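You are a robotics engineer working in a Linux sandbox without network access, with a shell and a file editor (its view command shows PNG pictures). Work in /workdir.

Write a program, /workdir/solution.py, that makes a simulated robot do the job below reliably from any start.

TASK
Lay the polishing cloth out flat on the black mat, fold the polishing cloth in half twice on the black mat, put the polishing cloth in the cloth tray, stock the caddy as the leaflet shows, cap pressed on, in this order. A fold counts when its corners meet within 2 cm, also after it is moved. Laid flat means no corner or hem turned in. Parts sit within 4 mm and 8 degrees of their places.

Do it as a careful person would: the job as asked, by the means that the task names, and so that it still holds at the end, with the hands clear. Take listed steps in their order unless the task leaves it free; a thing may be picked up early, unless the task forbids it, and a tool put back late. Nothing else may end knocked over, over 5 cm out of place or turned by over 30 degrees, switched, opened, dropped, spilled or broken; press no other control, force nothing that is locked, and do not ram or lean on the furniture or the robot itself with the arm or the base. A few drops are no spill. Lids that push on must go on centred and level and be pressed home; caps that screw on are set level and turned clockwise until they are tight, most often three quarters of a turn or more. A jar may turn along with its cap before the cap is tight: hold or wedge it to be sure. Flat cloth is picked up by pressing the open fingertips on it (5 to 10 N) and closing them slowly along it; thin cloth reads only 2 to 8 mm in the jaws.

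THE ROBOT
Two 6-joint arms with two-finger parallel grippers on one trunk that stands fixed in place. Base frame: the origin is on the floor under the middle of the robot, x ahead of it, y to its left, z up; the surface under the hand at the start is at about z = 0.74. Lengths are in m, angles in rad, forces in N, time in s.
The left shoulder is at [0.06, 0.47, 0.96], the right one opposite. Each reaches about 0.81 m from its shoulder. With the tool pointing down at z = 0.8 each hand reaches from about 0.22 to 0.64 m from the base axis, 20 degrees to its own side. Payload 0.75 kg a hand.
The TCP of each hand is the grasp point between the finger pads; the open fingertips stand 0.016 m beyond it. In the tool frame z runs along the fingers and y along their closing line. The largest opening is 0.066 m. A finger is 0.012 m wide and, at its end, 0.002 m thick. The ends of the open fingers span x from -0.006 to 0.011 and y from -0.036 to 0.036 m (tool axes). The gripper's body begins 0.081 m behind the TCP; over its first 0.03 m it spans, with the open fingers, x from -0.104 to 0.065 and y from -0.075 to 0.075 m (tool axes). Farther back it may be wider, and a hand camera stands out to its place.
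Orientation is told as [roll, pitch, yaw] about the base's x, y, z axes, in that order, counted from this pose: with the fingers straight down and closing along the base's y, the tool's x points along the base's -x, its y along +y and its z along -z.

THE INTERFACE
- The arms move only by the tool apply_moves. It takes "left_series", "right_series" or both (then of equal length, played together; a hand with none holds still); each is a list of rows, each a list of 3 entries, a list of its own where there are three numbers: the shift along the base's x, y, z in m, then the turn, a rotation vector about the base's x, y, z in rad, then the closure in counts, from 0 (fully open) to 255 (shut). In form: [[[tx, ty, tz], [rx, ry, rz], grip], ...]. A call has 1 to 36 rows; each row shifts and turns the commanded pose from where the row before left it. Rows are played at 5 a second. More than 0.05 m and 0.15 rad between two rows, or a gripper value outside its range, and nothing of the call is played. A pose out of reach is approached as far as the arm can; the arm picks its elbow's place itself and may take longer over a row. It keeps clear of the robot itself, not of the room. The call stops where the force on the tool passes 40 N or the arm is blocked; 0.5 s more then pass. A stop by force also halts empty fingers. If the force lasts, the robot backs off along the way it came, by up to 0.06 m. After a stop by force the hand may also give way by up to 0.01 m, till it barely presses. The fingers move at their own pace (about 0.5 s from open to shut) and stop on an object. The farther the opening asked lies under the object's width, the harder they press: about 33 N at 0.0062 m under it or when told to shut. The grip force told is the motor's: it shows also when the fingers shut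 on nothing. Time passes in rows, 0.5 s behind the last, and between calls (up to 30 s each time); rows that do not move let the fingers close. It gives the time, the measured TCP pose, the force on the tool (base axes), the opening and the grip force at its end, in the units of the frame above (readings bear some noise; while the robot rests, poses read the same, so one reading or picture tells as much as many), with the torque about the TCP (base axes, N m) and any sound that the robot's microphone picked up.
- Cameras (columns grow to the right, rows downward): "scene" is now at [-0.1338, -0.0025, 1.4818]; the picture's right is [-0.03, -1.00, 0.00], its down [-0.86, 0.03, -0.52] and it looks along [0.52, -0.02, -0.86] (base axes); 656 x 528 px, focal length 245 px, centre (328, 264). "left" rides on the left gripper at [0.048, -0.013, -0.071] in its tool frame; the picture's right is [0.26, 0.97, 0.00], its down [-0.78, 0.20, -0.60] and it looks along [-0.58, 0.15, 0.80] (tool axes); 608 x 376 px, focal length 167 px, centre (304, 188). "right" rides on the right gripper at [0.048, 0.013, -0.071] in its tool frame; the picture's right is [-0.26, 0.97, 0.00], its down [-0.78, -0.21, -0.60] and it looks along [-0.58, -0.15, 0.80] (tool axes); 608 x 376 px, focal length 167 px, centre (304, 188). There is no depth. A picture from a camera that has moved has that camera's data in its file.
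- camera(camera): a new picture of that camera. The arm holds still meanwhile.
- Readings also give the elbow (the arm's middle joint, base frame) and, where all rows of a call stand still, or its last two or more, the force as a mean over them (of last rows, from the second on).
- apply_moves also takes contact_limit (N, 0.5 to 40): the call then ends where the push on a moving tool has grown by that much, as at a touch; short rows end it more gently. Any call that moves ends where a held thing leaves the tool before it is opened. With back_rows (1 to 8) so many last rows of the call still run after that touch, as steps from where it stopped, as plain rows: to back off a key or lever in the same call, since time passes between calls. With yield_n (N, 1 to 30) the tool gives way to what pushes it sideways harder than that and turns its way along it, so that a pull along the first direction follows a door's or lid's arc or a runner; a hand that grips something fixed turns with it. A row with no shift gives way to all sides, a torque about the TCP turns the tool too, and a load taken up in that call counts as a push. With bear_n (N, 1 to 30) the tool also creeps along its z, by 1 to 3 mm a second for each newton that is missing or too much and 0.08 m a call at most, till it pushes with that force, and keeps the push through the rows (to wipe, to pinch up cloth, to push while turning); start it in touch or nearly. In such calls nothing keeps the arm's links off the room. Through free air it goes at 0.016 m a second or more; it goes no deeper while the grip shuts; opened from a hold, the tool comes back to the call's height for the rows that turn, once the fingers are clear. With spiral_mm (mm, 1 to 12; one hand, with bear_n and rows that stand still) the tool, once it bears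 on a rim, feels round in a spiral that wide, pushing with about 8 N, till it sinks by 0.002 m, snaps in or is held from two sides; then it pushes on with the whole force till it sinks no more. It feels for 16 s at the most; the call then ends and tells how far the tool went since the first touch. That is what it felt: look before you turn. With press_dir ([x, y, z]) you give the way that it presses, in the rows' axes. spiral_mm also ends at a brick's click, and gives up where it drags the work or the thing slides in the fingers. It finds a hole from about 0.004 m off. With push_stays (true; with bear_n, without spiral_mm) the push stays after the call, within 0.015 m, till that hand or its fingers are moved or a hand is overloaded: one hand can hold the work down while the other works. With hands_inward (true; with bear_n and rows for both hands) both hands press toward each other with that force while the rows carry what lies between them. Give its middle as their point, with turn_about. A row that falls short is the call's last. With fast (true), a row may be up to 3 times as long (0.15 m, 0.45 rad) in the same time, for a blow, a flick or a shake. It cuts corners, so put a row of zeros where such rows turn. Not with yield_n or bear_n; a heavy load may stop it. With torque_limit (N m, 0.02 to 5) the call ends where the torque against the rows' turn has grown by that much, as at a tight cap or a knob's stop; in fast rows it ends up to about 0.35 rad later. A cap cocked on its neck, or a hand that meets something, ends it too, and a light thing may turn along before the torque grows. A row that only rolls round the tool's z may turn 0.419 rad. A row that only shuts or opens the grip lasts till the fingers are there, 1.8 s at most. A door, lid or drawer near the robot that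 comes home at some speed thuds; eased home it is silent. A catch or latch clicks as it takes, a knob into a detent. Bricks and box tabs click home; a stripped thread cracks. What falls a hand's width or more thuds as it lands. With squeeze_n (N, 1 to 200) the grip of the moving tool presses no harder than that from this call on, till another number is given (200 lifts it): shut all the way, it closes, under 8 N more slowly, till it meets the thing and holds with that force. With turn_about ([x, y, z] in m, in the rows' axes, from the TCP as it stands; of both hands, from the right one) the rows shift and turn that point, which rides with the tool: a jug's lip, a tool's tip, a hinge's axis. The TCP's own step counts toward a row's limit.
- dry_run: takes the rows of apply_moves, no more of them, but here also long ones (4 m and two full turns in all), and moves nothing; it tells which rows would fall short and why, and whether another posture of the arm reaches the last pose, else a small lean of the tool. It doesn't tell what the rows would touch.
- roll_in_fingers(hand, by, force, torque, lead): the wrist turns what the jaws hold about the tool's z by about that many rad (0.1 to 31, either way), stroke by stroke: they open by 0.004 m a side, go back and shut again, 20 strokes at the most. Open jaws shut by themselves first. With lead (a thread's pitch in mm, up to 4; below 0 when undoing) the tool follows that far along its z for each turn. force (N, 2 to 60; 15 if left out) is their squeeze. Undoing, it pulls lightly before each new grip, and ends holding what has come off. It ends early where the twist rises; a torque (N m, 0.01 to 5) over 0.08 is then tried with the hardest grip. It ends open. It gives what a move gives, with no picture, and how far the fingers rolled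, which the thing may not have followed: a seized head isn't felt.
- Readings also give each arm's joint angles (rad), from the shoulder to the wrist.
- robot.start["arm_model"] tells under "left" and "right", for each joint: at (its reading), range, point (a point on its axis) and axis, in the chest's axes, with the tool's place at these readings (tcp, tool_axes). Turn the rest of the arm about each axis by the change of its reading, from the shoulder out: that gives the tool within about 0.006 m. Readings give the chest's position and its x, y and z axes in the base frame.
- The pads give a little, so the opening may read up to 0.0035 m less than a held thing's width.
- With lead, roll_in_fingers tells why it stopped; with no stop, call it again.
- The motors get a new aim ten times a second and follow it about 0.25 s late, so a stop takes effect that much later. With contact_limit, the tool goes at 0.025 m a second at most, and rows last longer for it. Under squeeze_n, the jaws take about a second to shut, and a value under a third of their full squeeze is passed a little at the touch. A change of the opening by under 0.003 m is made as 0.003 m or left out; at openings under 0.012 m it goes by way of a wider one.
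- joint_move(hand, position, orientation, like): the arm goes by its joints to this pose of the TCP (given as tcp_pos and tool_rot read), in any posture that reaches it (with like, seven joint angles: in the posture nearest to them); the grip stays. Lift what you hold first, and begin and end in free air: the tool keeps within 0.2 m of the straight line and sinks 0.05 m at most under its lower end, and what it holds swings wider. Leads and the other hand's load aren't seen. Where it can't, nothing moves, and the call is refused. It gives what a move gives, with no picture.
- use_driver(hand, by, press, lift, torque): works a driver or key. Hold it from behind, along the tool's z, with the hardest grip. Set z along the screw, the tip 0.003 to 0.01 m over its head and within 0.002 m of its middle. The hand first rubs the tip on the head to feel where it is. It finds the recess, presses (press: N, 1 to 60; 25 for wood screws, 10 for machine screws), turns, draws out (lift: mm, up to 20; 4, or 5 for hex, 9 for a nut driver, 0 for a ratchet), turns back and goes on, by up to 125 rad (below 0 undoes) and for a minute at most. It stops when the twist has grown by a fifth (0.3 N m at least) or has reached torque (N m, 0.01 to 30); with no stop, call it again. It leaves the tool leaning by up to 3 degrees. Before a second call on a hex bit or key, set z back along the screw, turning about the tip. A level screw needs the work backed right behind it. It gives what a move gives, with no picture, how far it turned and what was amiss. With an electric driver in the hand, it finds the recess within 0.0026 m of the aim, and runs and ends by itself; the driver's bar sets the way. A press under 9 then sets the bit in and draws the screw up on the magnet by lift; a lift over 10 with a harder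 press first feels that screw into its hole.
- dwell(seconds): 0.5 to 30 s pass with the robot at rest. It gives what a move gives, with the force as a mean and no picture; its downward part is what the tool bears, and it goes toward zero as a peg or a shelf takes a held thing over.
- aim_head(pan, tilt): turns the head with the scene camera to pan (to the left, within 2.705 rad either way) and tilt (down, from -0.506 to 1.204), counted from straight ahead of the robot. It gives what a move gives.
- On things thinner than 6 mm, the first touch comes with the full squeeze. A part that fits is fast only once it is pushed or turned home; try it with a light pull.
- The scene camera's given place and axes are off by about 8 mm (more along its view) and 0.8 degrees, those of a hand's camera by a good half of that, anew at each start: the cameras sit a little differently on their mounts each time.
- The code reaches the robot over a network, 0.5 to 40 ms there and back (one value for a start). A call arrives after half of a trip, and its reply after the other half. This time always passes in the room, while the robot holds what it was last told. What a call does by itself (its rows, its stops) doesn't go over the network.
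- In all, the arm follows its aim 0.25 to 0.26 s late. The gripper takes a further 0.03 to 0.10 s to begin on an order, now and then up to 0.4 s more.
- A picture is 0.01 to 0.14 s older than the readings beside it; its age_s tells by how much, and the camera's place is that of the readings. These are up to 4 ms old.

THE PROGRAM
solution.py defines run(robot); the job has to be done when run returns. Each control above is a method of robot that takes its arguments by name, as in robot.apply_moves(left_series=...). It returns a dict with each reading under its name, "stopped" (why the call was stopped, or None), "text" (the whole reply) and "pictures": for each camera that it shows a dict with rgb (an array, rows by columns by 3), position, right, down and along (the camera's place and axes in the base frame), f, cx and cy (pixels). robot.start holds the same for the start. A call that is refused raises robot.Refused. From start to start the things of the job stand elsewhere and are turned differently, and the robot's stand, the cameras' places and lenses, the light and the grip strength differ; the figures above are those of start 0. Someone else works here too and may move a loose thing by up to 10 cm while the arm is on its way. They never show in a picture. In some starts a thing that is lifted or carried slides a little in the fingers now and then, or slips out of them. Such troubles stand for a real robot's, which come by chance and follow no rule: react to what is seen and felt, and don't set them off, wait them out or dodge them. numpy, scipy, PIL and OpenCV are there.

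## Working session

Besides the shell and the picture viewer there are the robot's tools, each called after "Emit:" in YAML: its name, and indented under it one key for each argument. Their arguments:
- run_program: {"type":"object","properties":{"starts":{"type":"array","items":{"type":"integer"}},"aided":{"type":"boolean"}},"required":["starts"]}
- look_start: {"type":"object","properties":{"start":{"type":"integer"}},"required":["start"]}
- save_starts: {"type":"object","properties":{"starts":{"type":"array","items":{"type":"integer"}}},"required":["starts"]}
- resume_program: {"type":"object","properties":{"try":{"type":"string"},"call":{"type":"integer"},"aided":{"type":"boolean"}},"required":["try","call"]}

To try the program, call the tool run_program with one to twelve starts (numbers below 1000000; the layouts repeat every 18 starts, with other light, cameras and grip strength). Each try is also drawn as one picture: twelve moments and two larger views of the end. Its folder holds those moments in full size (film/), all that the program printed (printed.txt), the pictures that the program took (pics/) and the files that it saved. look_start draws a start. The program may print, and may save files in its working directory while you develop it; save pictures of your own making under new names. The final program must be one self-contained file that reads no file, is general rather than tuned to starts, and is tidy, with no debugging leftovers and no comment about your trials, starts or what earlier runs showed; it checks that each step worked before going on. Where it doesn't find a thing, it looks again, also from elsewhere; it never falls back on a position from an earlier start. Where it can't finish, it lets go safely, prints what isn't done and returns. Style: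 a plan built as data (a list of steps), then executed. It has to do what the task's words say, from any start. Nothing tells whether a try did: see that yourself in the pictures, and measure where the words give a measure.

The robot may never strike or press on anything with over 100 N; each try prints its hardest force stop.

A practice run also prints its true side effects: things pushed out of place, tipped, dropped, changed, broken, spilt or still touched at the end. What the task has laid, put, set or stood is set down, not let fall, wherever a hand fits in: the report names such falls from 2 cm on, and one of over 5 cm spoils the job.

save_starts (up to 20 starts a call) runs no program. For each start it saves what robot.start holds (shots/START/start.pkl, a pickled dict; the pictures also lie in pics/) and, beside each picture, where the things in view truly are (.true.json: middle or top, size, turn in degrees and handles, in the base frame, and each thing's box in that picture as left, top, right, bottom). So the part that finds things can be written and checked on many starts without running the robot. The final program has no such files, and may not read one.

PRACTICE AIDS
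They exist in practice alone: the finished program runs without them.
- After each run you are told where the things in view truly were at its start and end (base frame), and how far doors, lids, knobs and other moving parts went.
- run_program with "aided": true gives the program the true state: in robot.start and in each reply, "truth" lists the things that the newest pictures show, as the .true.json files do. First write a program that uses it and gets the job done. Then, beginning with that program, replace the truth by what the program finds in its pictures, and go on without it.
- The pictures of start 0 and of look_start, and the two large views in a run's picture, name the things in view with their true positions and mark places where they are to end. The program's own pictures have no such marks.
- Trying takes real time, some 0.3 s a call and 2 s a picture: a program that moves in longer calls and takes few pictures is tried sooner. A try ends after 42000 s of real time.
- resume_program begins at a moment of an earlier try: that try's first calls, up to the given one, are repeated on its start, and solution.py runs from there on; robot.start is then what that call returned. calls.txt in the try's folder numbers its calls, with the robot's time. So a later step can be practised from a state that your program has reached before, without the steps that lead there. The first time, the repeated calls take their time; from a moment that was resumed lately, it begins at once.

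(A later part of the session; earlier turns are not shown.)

Emit:
run_program:
  starts: [211,212,213,214,217,219,221,222,223,224,225,226]
  aided: true

```text
start 211: the program ran to its end; ended at 330 s after 207 calls; force stops 0; side effects: none; picture: runs/089_start211/film.png
truly, at the start (base frame, m): polishing cloth middle [0.355, 0.367, 0.74], its own corners [[0.24, 0.557, 0.741], [0.191, 0.264, 0.702], [0.462, 0.185, 0.742], [0.533, 0.479, 0.741]], 100% lying open; black mat top [0.455, -0.05, 0.742], turned -90.0 degrees; cloth tray top [0.408, -0.308, 0.745], turned 87.0 degrees; cleaning caddy middle [0.537, 0.284, 0.756], turned -101.0 degrees; dropper bottle middle [0.512, -0.464, 0.78], turned 158.0 degrees; dust blower middle [0.656, -0.552, 0.797], turned 6.0 degrees; swab tube middle [0.441, -0.505, 0.78], turned -87.0 degrees; dropper cap middle [0.684, -0.435, 0.75], turned 91.0 degrees; cloth tray middle [0.408, -0.308, 0.753], turned 87.0 degrees
truly, at the end (base frame, m): polishing cloth middle [0.374, -0.048, 0.751], its own corners [[0.431, -0.007, 0.743], [0.49, -0.058, 0.743], [0.434, 0.033, 0.745], [0.429, 0.037, 0.744]], 32% lying open; black mat top [0.455, -0.05, 0.742], turned -90.0 degrees; cloth tray top [0.408, -0.308, 0.745], turned 87.0 degrees; cleaning caddy middle [0.537, 0.284, 0.756], turned -101.0 degrees; dropper bottle middle [0.512, -0.464, 0.78], turned 158.0 degrees; dust blower middle [0.656, -0.552, 0.797], turned 6.0 degrees; swab tube middle [0.441, -0.505, 0.78], turned -87.0 degrees; dropper cap middle [0.684, -0.435, 0.75], turned 91.0 degrees; cloth tray middle [0.408, -0.308, 0.753], turned 87.0 degrees
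V 3 lift 0.003 (0.042, 0.026) back 0
  spine +6 -18 off 6 5 len 302 301 | dz 1 1 | low 154 149 top 134 136 w 1.8 1.8 h 147 141 139 137
  spine +5 -20 off 4 -5 len 302 291 (spread)
  spine +5 -16 off -3 -4 len 298 296 | dz 4 2 | low 152 148 top 135 132 w 1.8 2.3 h 144 141 135 134
 hang x -6 -53 41 18 y 40 -20 -53 33 z 22 1 1 27 worst 107
f2 c207 free x -17 -15 45 -12 y 36 -8 -59 32 WORST 113

start 212: the program ran to its end; ended at 302 s after 192 calls; force stops 0; side effects: none; picture: runs/089_start212/film.png
truly, at the start (base frame, m): polishing cloth middle [0.339, 0.299, 0.74], its own corners [[0.195, 0.463, 0.726], [0.191, 0.161, 0.712], [0.479, 0.142, 0.745], [0.492, 0.444, 0.741]], 100% lying open; black mat top [0.455, -0.05, 0.742], turned -90.0 degrees; cloth tray top [0.373, -0.397, 0.744], turned -94.0 degrees; cleaning caddy middle [0.558, 0.228, 0.757], turned 66.0 degrees; dropper bottle middle [0.442, -0.601, 0.78], turned -68.0 degrees; dust blower middle [0.59, -0.461, 0.797], turned 141.0 degrees; swab tube middle [0.623, -0.374, 0.78], turned 97.0 degrees; dropper cap middle [0.529, -0.528, 0.75], turned -117.0 degrees; cloth tray middle [0.373, -0.397, 0.752], turned -94.0 degrees
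truly, at the end (base frame, m): polishing cloth middle [0.363, -0.019, 0.746], its own corners [[0.438, 0.063, 0.743], [0.439, 0.05, 0.745], [0.431, 0.051, 0.749], [0.422, 0.057, 0.743]], 28% lying open; black mat top [0.455, -0.05, 0.742], turned -90.0 degrees; cloth tray top [0.373, -0.397, 0.744], turned -94.0 degrees; cleaning caddy middle [0.558, 0.228, 0.757], turned 66.0 degrees; dropper bottle middle [0.442, -0.601, 0.78], turned -68.0 degrees; dust blower middle [0.59, -0.461, 0.797], turned 141.0 degrees; swab tube middle [0.623, -0.374, 0.78], turned 97.0 degrees; dropper cap middle [0.529, -0.528, 0.75], turned -117.0 degrees; cloth tray middle [0.373, -0.397, 0.752], turned -94.0 degrees
V 0 lift 0 (0.034, 0.034) back 0
  spine -3 -6 off 4 3 len 302 301 | dz 1 1 | low 152 147 top 136 136 w 2.0 2.0 h 143 142 141 132
  spine +3 -10 off 6 0 len 300 294 (spread)
  spine +1 -7 off 0 1 len 297 298 | dz 4 2 | low 133 133 top 133 128 w 3.2 2.0 h 133 128 138 132
 hang x -9 -9 7 11 y 2 11 -7 -6 z 29 25 25 37 worst 29
f2 c192 free x -10 6 6 -2 y 2 8 -5 -4 WORST 18

start 213: the program ran to its end; ended at 337 s after 206 calls; force stops 0; side effects: none; picture: runs/089_start213/film.png
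truly, at the start (base frame, m): polishing cloth middle [0.346, 0.282, 0.74], its own corners [[0.213, 0.46, 0.741], [0.192, 0.161, 0.704], [0.47, 0.111, 0.744], [0.513, 0.411, 0.741]], 100% lying open; black mat top [0.455, -0.05, 0.742], turned -90.0 degrees; cloth tray top [0.393, -0.436, 0.744], turned -88.0 degrees; cleaning caddy middle [0.597, 0.25, 0.756], turned 102.0 degrees; dropper bottle middle [0.652, -0.333, 0.78], turned -154.0 degrees; dust blower middle [0.711, -0.5, 0.797], turned -66.0 degrees; swab tube middle [0.629, -0.405, 0.78], turned 26.0 degrees; dropper cap middle [0.553, -0.335, 0.75], turned 77.0 degrees; cloth tray middle [0.393, -0.436, 0.752], turned -88.0 degrees
truly, at the end (base frame, m): polishing cloth middle [0.354, -0.021, 0.747], its own corners [[0.425, 0.062, 0.743], [0.427, 0.046, 0.744], [0.423, 0.05, 0.749], [0.41, 0.056, 0.743]], 28% lying open; black mat top [0.455, -0.05, 0.742], turned -90.0 degrees; cloth tray top [0.393, -0.436, 0.744], turned -88.0 degrees; cleaning caddy middle [0.597, 0.25, 0.756], turned 102.0 degrees; dropper bottle middle [0.652, -0.333, 0.78], turned -154.0 degrees; dust blower middle [0.711, -0.5, 0.797], turned -66.0 degrees; swab tube middle [0.629, -0.405, 0.78], turned 26.0 degrees; dropper cap middle [0.553, -0.335, 0.75], turned 77.0 degrees; cloth tray middle [0.393, -0.436, 0.752], turned -88.0 degrees
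V 11 lift 0.003 (0.042, 0.026) back 0.06
  spine -2 -13 off 2 1 len 302 301 | dz 2 5 | low 139 132 top 135 133 w 3.9 1.9 h 131 134 139 139
  spine -1 -21 off 4 2 len 301 299 (spread)
  spine +3 -21 off 1 2 len 301 301 | dz 2 3 | low 137 133 top 135 134 w 3.7 1.9 h 132 133 139 138
 hang x -11 -9 8 12 y 4 11 -9 -6 z 29 25 28 34 worst 28
f2 c206 free x -11 4 6 2 y 2 9 -7 -3 WORST 20

start 214: the program ran to its end; ended at 319 s after 205 calls; force stops 0; side effects: none; picture: runs/089_start214/film.png
truly, at the start (base frame, m): polishing cloth middle [0.349, 0.298, 0.741], its own corners [[0.213, 0.473, 0.741], [0.188, 0.173, 0.714], [0.477, 0.131, 0.744], [0.514, 0.428, 0.741]], 100% lying open; black mat top [0.455, -0.05, 0.742], turned -90.0 degrees; cloth tray top [0.378, -0.414, 0.744], turned -90.0 degrees; cleaning caddy middle [0.566, 0.367, 0.756], turned -122.0 degrees; dropper bottle middle [0.564, -0.343, 0.78], turned -120.0 degrees; dust blower middle [0.555, -0.435, 0.797], turned -102.0 degrees; swab tube middle [0.662, -0.397, 0.78], turned -64.0 degrees; dropper cap middle [0.672, -0.5, 0.75], turned 95.0 degrees; cloth tray middle [0.378, -0.414, 0.752], turned -90.0 degrees
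truly, at the end (base frame, m): polishing cloth middle [0.344, -0.025, 0.748], its own corners [[0.425, 0.027, 0.743], [0.429, 0.045, 0.743], [0.426, 0.052, 0.745], [0.395, 0.035, 0.743]], 30% lying open; black mat top [0.455, -0.05, 0.742], turned -90.0 degrees; cloth tray top [0.378, -0.414, 0.744], turned -90.0 degrees; cleaning caddy middle [0.566, 0.367, 0.756], turned -122.0 degrees; dropper bottle middle [0.564, -0.343, 0.78], turned -120.0 degrees; dust blower middle [0.555, -0.435, 0.797], turned -102.0 degrees; swab tube middle [0.662, -0.397, 0.78], turned -64.0 degrees; dropper cap middle [0.672, -0.5, 0.75], turned 95.0 degrees; cloth tray middle [0.378, -0.414, 0.752], turned -90.0 degrees
V 10 lift 0 (0.042, 0.026) back 0.06
  spine -6 -8 off 4 3 len 302 301 | dz 2 1 | low 157 140 top 135 134 w 1.8 1.9 h 148 134 143 133
  spine +5 -17 off 21 0 len 302 281 (spread)
  spine +4 -17 off 20 1 len 303 284 | dz 1 2 | low 137 132 top 122 134 w 3.1 2.8 h 130 133 127 136
 hang x -14 -15 13 17 y 0 -4 -2 6 z 42 25 29 38 worst 36
f2 c205 free x -24 6 10 7 y -5 -13 5 12 WORST 35

start 217: the program ran to its end; ended at 306 s after 194 calls; force stops 0; side effects: none; picture: runs/089_start217/film.png
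truly, at the start (base frame, m): polishing cloth middle [0.363, 0.262, 0.742], its own corners [[0.219, 0.43, 0.741], [0.197, 0.129, 0.738], [0.5, 0.102, 0.744], [0.522, 0.401, 0.741]], 100% lying open; black mat top [0.455, -0.05, 0.742], turned -90.0 degrees; cloth tray top [0.397, -0.404, 0.744], turned -90.0 degrees; cleaning caddy middle [0.551, 0.267, 0.756], turned -114.0 degrees; dropper bottle middle [0.555, -0.472, 0.78], turned 18.0 degrees; dust blower middle [0.697, -0.512, 0.797], turned 58.0 degrees; swab tube middle [0.541, -0.601, 0.78], turned 134.0 degrees; dropper cap middle [0.569, -0.357, 0.75], turned -67.0 degrees; cloth tray middle [0.397, -0.404, 0.752], turned -90.0 degrees
truly, at the end (base frame, m): polishing cloth middle [0.362, -0.042, 0.748], its own corners [[0.469, -0.003, 0.743], [0.473, -0.041, 0.744], [0.422, 0.045, 0.745], [0.406, 0.043, 0.743]], 31% lying open; black mat top [0.455, -0.05, 0.742], turned -90.0 degrees; cloth tray top [0.397, -0.404, 0.744], turned -90.0 degrees; cleaning caddy middle [0.551, 0.267, 0.756], turned -114.0 degrees; dropper bottle middle [0.555, -0.472, 0.78], turned 18.0 degrees; dust blower middle [0.697, -0.512, 0.797], turned 58.0 degrees; swab tube middle [0.541, -0.601, 0.78], turned 134.0 degrees; dropper cap middle [0.569, -0.357, 0.75], turned -67.0 degrees; cloth tray middle [0.397, -0.404, 0.752], turned -90.0 degrees
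V 4 lift 0 (0.034, 0.034) back 0.12
  spine -4 -8 off 4 3 len 302 301 | dz 3 3 | low 161 138 top 127 133 w 2.0 2.0 h 152 133 144 133
  spine +14 -10 off 35 -6 len 300 260 (spread)
  spine +16 -12 off 28 -4 len 298 266 | dz 6 0 | low 154 135 top 123 102 w 2.3 7.8 h 146 133 199 135
 hang x -21 -37 32 26 y 29 -22 -37 31 z 33 1 1 42 worst 91
f2 c194 free x -36 26 30 -20 y 32 -14 -52 34 WORST 107

start 219: the program ran to its end; ended at 293 s after 193 calls; force stops 0; side effects: none; picture: runs/089_start219/film.png
truly, at the start (base frame, m): polishing cloth middle [0.396, 0.272, 0.743], its own corners [[0.224, 0.409, 0.741], [0.261, 0.109, 0.743], [0.56, 0.15, 0.751], [0.527, 0.436, 0.741]], 100% lying open; black mat top [0.455, -0.05, 0.742], turned -90.0 degrees; cloth tray top [0.388, -0.415, 0.744], turned -90.0 degrees; cleaning caddy middle [0.555, 0.283, 0.756], turned -100.0 degrees; dropper bottle middle [0.709, -0.347, 0.78], turned -117.0 degrees; dust blower middle [0.411, -0.589, 0.797], turned 131.0 degrees; swab tube middle [0.656, -0.523, 0.78], turned -160.0 degrees; dropper cap middle [0.55, -0.29, 0.75], turned 29.0 degrees; cloth tray middle [0.388, -0.415, 0.752], turned -90.0 degrees
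truly, at the end (base frame, m): polishing cloth middle [0.361, -0.061, 0.751], its own corners [[0.428, -0.055, 0.744], [0.485, -0.114, 0.743], [0.433, 0.028, 0.744], [0.352, 0.065, 0.744]], 36% lying open; black mat top [0.455, -0.05, 0.742], turned -90.0 degrees; cloth tray top [0.388, -0.415, 0.744], turned -90.0 degrees; cleaning caddy middle [0.555, 0.283, 0.756], turned -100.0 degrees; dropper bottle middle [0.709, -0.347, 0.78], turned -117.0 degrees; dust blower middle [0.411, -0.589, 0.797], turned 131.0 degrees; swab tube middle [0.656, -0.523, 0.78], turned -160.0 degrees; dropper cap middle [0.55, -0.29, 0.75], turned 29.0 degrees; cloth tray middle [0.388, -0.415, 0.752], turned -90.0 degrees
V 6 lift 0 (0.042, 0.026) back 0.12
  spine +1 -14 off 4 4 len 301 301 | dz 8 1 | low 156 145 top 127 135 w 1.6 1.8 h 150 137 141 132
  spine +9 -20 off 25 -8 len 303 271 (spread)
  spine +9 -13 off 20 -8 len 299 271 | dz 0 0 | low 148 152 top 93 133 w 2.5 2.5 h 140 145 134 130
 hang x -7 -36 26 17 y 62 -33 -86 57 z 54 1 1 33 worst 162
f2 c193 free x -73 4 61 8 y 84 -36 -95 47 WORST 223

start 221: the program ran to its end; ended at 323 s after 202 calls; force stops 0; side effects: none; picture: runs/089_start221/film.png
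truly, at the start (base frame, m): polishing cloth middle [0.409, 0.319, 0.741], its own corners [[0.254, 0.477, 0.741], [0.251, 0.175, 0.741], [0.555, 0.167, 0.742], [0.558, 0.467, 0.741]], 100% lying open; black mat top [0.455, -0.05, 0.742], turned -90.0 degrees; cloth tray top [0.38, -0.397, 0.744], turned -94.0 degrees; cleaning caddy middle [0.594, 0.324, 0.756], turned 98.0 degrees; dropper bottle middle [0.705, -0.269, 0.78], turned 14.0 degrees; dust blower middle [0.714, -0.375, 0.797], turned 174.0 degrees; swab tube middle [0.567, -0.531, 0.78], turned 108.0 degrees; dropper cap middle [0.612, -0.306, 0.75], turned 33.0 degrees; cloth tray middle [0.38, -0.397, 0.752], turned -94.0 degrees
truly, at the end (base frame, m): polishing cloth middle [0.362, -0.027, 0.748], its own corners [[0.462, 0.019, 0.743], [0.468, -0.021, 0.749], [0.435, 0.039, 0.743], [0.41, 0.057, 0.744]], 30% lying open; black mat top [0.455, -0.05, 0.742], turned -90.0 degrees; cloth tray top [0.38, -0.397, 0.744], turned -94.0 degrees; cleaning caddy middle [0.594, 0.324, 0.756], turned 98.0 degrees; dropper bottle middle [0.705, -0.269, 0.78], turned 14.0 degrees; dust blower middle [0.714, -0.375, 0.797], turned 174.0 degrees; swab tube middle [0.567, -0.531, 0.78], turned 108.0 degrees; dropper cap middle [0.612, -0.306, 0.75], turned 33.0 degrees; cloth tray middle [0.38, -0.397, 0.752], turned -94.0 degrees
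V 8 lift 0 (0.034, 0.034) back 0.06
  spine +2 -17 off 2 0 len 302 300 | dz 3 4 | low 153 140 top 135 135 w 1.9 1.9 h 146 136 143 135
  spine +8 -8 off 15 -1 len 294 278 (spread)
  spine +7 -11 off 14 -1 len 299 284 | dz 2 5 | low 148 148 top 131 133 w 1.9 8.3 h 143 143 132 134
 hang x -15 -21 20 16 y 28 -9 -38 19 z 32 1 1 30 worst 82
f2 c202 free x -34 18 25 -9 y 33 -4 -44 15 WORST 97

start 222: the program ran to its end; ended at 309 s after 198 calls; force stops 0; side effects: none; picture: runs/089_start222/film.png
truly, at the start (base frame, m): polishing cloth middle [0.333, 0.284, 0.739], its own corners [[0.195, 0.444, 0.712], [0.194, 0.141, 0.707], [0.476, 0.131, 0.744], [0.481, 0.433, 0.741]], 100% lying open; black mat top [0.455, -0.05, 0.742], turned -90.0 degrees; cloth tray top [0.365, -0.395, 0.744], turned -90.0 degrees; cleaning caddy middle [0.591, 0.314, 0.756], turned 40.0 degrees; dropper bottle middle [0.611, -0.399, 0.78], turned -141.0 degrees; dust blower middle [0.501, -0.579, 0.797], turned -57.0 degrees; swab tube middle [0.602, -0.299, 0.78], turned -66.0 degrees; dropper cap middle [0.647, -0.464, 0.75], turned -48.0 degrees; cloth tray middle [0.365, -0.395, 0.752], turned -90.0 degrees
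truly, at the end (base frame, m): polishing cloth middle [0.368, -0.029, 0.748], its own corners [[0.467, 0.016, 0.743], [0.468, 0.004, 0.743], [0.432, 0.053, 0.743], [0.406, 0.07, 0.744]], 33% lying open; black mat top [0.455, -0.05, 0.742], turned -90.0 degrees; cloth tray top [0.365, -0.395, 0.744], turned -90.0 degrees; cleaning caddy middle [0.591, 0.314, 0.756], turned 40.0 degrees; dropper bottle middle [0.611, -0.399, 0.78], turned -141.0 degrees; dust blower middle [0.501, -0.579, 0.797], turned -57.0 degrees; swab tube middle [0.602, -0.299, 0.78], turned -66.0 degrees; dropper cap middle [0.647, -0.464, 0.75], turned -48.0 degrees; cloth tray middle [0.365, -0.395, 0.752], turned -90.0 degrees
V 5 lift 0.003 (0.034, 0.034) back 0.12
  spine -1 -13 off 5 5 len 301 301 | dz 5 3 | low 136 134 top 132 136 w 3.6 2.0 h 133 133 135 131
  spine +4 -16 off 2 0 len 287 285 (spread)
  spine +3 -15 off 2 1 len 292 291 | dz 2 5 | low 130 133 top 117 132 w 8.9 2.6 h 125 132 130 133
 hang x -7 -16 12 11 y 38 -26 -28 17 z 46 1 1 37 worst 82
f2 c198 free x -37 24 25 -11 y 34 -20 -32 17 WORST 91

start 223: the program ran to its end; ended at 322 s after 196 calls; force stops 0; side effects: none; picture: runs/089_start223/film.png
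truly, at the start (base frame, m): polishing cloth middle [0.383, 0.274, 0.742], its own corners [[0.263, 0.46, 0.741], [0.201, 0.164, 0.74], [0.495, 0.096, 0.744], [0.547, 0.388, 0.775]], 100% lying open; black mat top [0.455, -0.05, 0.742], turned -90.0 degrees; cloth tray top [0.373, -0.416, 0.744], turned -93.0 degrees; cleaning caddy middle [0.571, 0.316, 0.756], turned 100.0 degrees; dropper bottle middle [0.59, -0.338, 0.78], turned 133.0 degrees; dust blower middle [0.572, -0.589, 0.797], turned -32.0 degrees; swab tube middle [0.599, -0.509, 0.78], turned -102.0 degrees; dropper cap middle [0.652, -0.345, 0.75], turned -81.0 degrees; cloth tray middle [0.373, -0.416, 0.752], turned -93.0 degrees
truly, at the end (base frame, m): polishing cloth middle [0.355, -0.019, 0.746], its own corners [[0.426, 0.065, 0.743], [0.428, 0.048, 0.744], [0.426, 0.055, 0.748], [0.405, 0.062, 0.743]], 28% lying open; black mat top [0.455, -0.05, 0.742], turned -90.0 degrees; cloth tray top [0.373, -0.416, 0.744], turned -93.0 degrees; cleaning caddy middle [0.571, 0.316, 0.756], turned 100.0 degrees; dropper bottle middle [0.59, -0.338, 0.78], turned 133.0 degrees; dust blower middle [0.572, -0.589, 0.797], turned -32.0 degrees; swab tube middle [0.599, -0.509, 0.78], turned -102.0 degrees; dropper cap middle [0.652, -0.345, 0.75], turned -81.0 degrees; cloth tray middle [0.373, -0.416, 0.752], turned -93.0 degrees
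V 9 lift 0.003 (0.034, 0.034) back 0.06
  spine -4 -8 off 3 3 len 301 301 | dz 1 1 | low 134 135 top 130 137 w 3.9 2.0 h 132 134 137 132
  spine +2 -6 off 3 2 len 287 286 (spread)
  spine +0 -12 off 3 2 len 298 297 | dz 1 4 | low 134 135 top 131 138 w 3.9 2.7 h 127 135 129 132
 hang x -12 -10 7 16 y 4 9 -11 -3 z 32 26 27 35 worst 30
f2 c196 free x -16 5 7 5 y 5 7 -10 -3 WORST 27

start 224: the program ran to its end; ended at 300 s after 192 calls; force stops 0; side effects: none; picture: runs/089_start224/film.png
truly, at the start (base frame, m): polishing cloth middle [0.363, 0.347, 0.741], its own corners [[0.224, 0.52, 0.741], [0.193, 0.219, 0.736], [0.493, 0.181, 0.742], [0.525, 0.482, 0.741]], 100% lying open; black mat top [0.455, -0.05, 0.742], turned -90.0 degrees; cloth tray top [0.375, -0.396, 0.744], turned -87.0 degrees; cleaning caddy middle [0.609, 0.339, 0.756], turned 52.0 degrees; dropper bottle middle [0.566, -0.418, 0.78], turned 56.0 degrees; dust blower middle [0.505, -0.565, 0.797], turned -72.0 degrees; swab tube middle [0.727, -0.376, 0.78], turned 8.0 degrees; dropper cap middle [0.556, -0.346, 0.75], turned 36.0 degrees; cloth tray middle [0.375, -0.396, 0.752], turned -87.0 degrees
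truly, at the end (base frame, m): polishing cloth middle [0.379, -0.058, 0.748], its own corners [[0.451, -0.102, 0.743], [0.491, -0.125, 0.758], [0.422, 0.059, 0.745], [0.421, 0.059, 0.744]], 36% lying open; black mat top [0.455, -0.05, 0.742], turned -90.0 degrees; cloth tray top [0.375, -0.396, 0.744], turned -87.0 degrees; cleaning caddy middle [0.609, 0.339, 0.756], turned 52.0 degrees; dropper bottle middle [0.566, -0.418, 0.78], turned 56.0 degrees; dust blower middle [0.505, -0.565, 0.797], turned -72.0 degrees; swab tube middle [0.727, -0.376, 0.78], turned 8.0 degrees; dropper cap middle [0.556, -0.346, 0.75], turned 36.0 degrees; cloth tray middle [0.375, -0.396, 0.752], turned -87.0 degrees
V 7 lift 0.003 (0.042, 0.026) back 0.12
  spine +1 -13 off 4 3 len 302 301 | dz 0 0 | low 153 147 top 137 136 w 2.0 1.8 h 145 141 138 134
  spine +6 -20 off 6 -6 len 303 290 (spread)
  spine +4 -15 off -3 -5 len 296 293 | dz 5 1 | low 150 147 top 136 131 w 1.8 1.8 h 142 141 140 141
 hang x 1 -61 39 21 y 69 -98 -35 65 z 30 1 1 36 worst 185
f2 c192 free x -26 5 45 -25 y 86 -75 -98 86 WORST 197

start 225: the program ran to its end; ended at 294 s after 193 calls; force stops 0; side effects: none; picture: runs/089_start225/film.png
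truly, at the start (base frame, m): polishing cloth middle [0.35, 0.335, 0.74], its own corners [[0.223, 0.517, 0.741], [0.19, 0.22, 0.706], [0.468, 0.161, 0.743], [0.521, 0.458, 0.741]], 100% lying open; black mat top [0.455, -0.05, 0.742], turned -90.0 degrees; cloth tray top [0.394, -0.402, 0.744], turned -95.0 degrees; cleaning caddy middle [0.578, 0.24, 0.756], turned -138.0 degrees; dropper bottle middle [0.579, -0.333, 0.78], turned -178.0 degrees; dust blower middle [0.579, -0.467, 0.797], turned 62.0 degrees; swab tube middle [0.652, -0.556, 0.78], turned -134.0 degrees; dropper cap middle [0.582, -0.547, 0.75], turned -125.0 degrees; cloth tray middle [0.394, -0.402, 0.752], turned -95.0 degrees
truly, at the end (base frame, m): polishing cloth middle [0.358, -0.013, 0.747], its own corners [[0.43, 0.068, 0.743], [0.431, 0.056, 0.745], [0.429, 0.06, 0.748], [0.412, 0.063, 0.743]], 28% lying open; black mat top [0.455, -0.05, 0.742], turned -90.0 degrees; cloth tray top [0.394, -0.402, 0.744], turned -95.0 degrees; cleaning caddy middle [0.578, 0.24, 0.756], turned -138.0 degrees; dropper bottle middle [0.579, -0.333, 0.78], turned -178.0 degrees; dust blower middle [0.579, -0.467, 0.797], turned 62.0 degrees; swab tube middle [0.652, -0.556, 0.78], turned -134.0 degrees; dropper cap middle [0.582, -0.547, 0.75], turned -125.0 degrees; cloth tray middle [0.394, -0.402, 0.752], turned -95.0 degrees
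V 2 lift 0 (0.042, 0.026) back 0
  spine +3 -16 off 6 5 len 303 302 | dz 3 3 | low 127 132 top 117 132 w 3.0 1.8 h 123 134 138 138
  spine +0 -19 off 9 2 len 302 295 (spread)
  spine +0 -18 off 5 4 len 301 300 | dz 7 4 | low 135 133 top 132 135 w 3.0 2.0 h 131 134 138 138
 hang x -11 -10 8 12 y 6 12 -10 -8 z 31 26 26 34 worst 31
f2 c193 free x -14 4 6 4 y 1 6 -6 -2 WORST 20

start 226: the program ran to its end; ended at 319 s after 201 calls; force stops 1, the hardest at 40 N; side effects: none; picture: runs/089_start226/film.png
truly, at the start (base frame, m): polishing cloth middle [0.418, 0.292, 0.743], its own corners [[0.298, 0.476, 0.741], [0.238, 0.181, 0.741], [0.534, 0.117, 0.744], [0.588, 0.389, 0.744]], 100% lying open; black mat top [0.455, -0.05, 0.742], turned -90.0 degrees; cloth tray top [0.408, -0.408, 0.744], turned -95.0 degrees; cleaning caddy middle [0.598, 0.298, 0.756], turned 126.0 degrees; dropper bottle middle [0.617, -0.411, 0.78], turned 164.0 degrees; dust blower middle [0.481, -0.591, 0.797], turned -20.0 degrees; swab tube middle [0.666, -0.576, 0.78], turned 98.0 degrees; dropper cap middle [0.685, -0.323, 0.75], turned 83.0 degrees; cloth tray middle [0.408, -0.408, 0.752], turned -95.0 degrees
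truly, at the end (base frame, m): polishing cloth middle [0.357, -0.024, 0.747], its own corners [[0.432, 0.054, 0.743], [0.431, 0.043, 0.745], [0.429, 0.05, 0.749], [0.414, 0.05, 0.743]], 27% lying open; black mat top [0.455, -0.05, 0.742], turned -90.0 degrees; cloth tray top [0.408, -0.408, 0.744], turned -95.0 degrees; cleaning caddy middle [0.598, 0.298, 0.756], turned 126.0 degrees; dropper bottle middle [0.617, -0.411, 0.78], turned 164.0 degrees; dust blower middle [0.481, -0.591, 0.797], turned -20.0 degrees; swab tube middle [0.666, -0.576, 0.78], turned 98.0 degrees; dropper cap middle [0.685, -0.323, 0.75], turned 83.0 degrees; cloth tray middle [0.408, -0.408, 0.752], turned -95.0 degrees
V 1 lift 0.003 (0.034, 0.034) back 0
   [call 64 stopped: stopped in row 16 (left hand): the force on the tool passed its limit at 40 N (the readings are from after the stop); the commanded pose is now the me]
Laying the cloth out again: a hand struck something
  spine +2 -12 off 4 3 len 301 300 | dz 2 2 | low 136 133 top 132 136 w 4.3 2.2 h 132 134 136 134
  spine +2 -8 off 4 4 len 283 283 (spread)
  spine +2 -12 off 4 5 len 291 292 | dz 2 2 | low 133 135 top 128 138 w 4.1 2.4 h 129 136 132 133
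 hang x -13 -13 5 21 y 3 9 -9 -2 z 32 26 27 35 worst 38
f2 c201 free x -12 6 4 3 y 1 5 -6 1 WORST 18
```

```bash
cd /workdir; wc -l dev/src/*.py
```

```text
   82 dev/src/00_base.py
  327 dev/src/10_arm.py
  206 dev/src/20_calib.py
   94 dev/src/25_survey.py
  145 dev/src/30_see.py
  245 dev/src/40_cloth.py
  165 dev/src/45_fold.py
  265 dev/src/50_things.py
  131 dev/src/55_plan.py
  281 dev/src/60_stock.py
 1941 total
```

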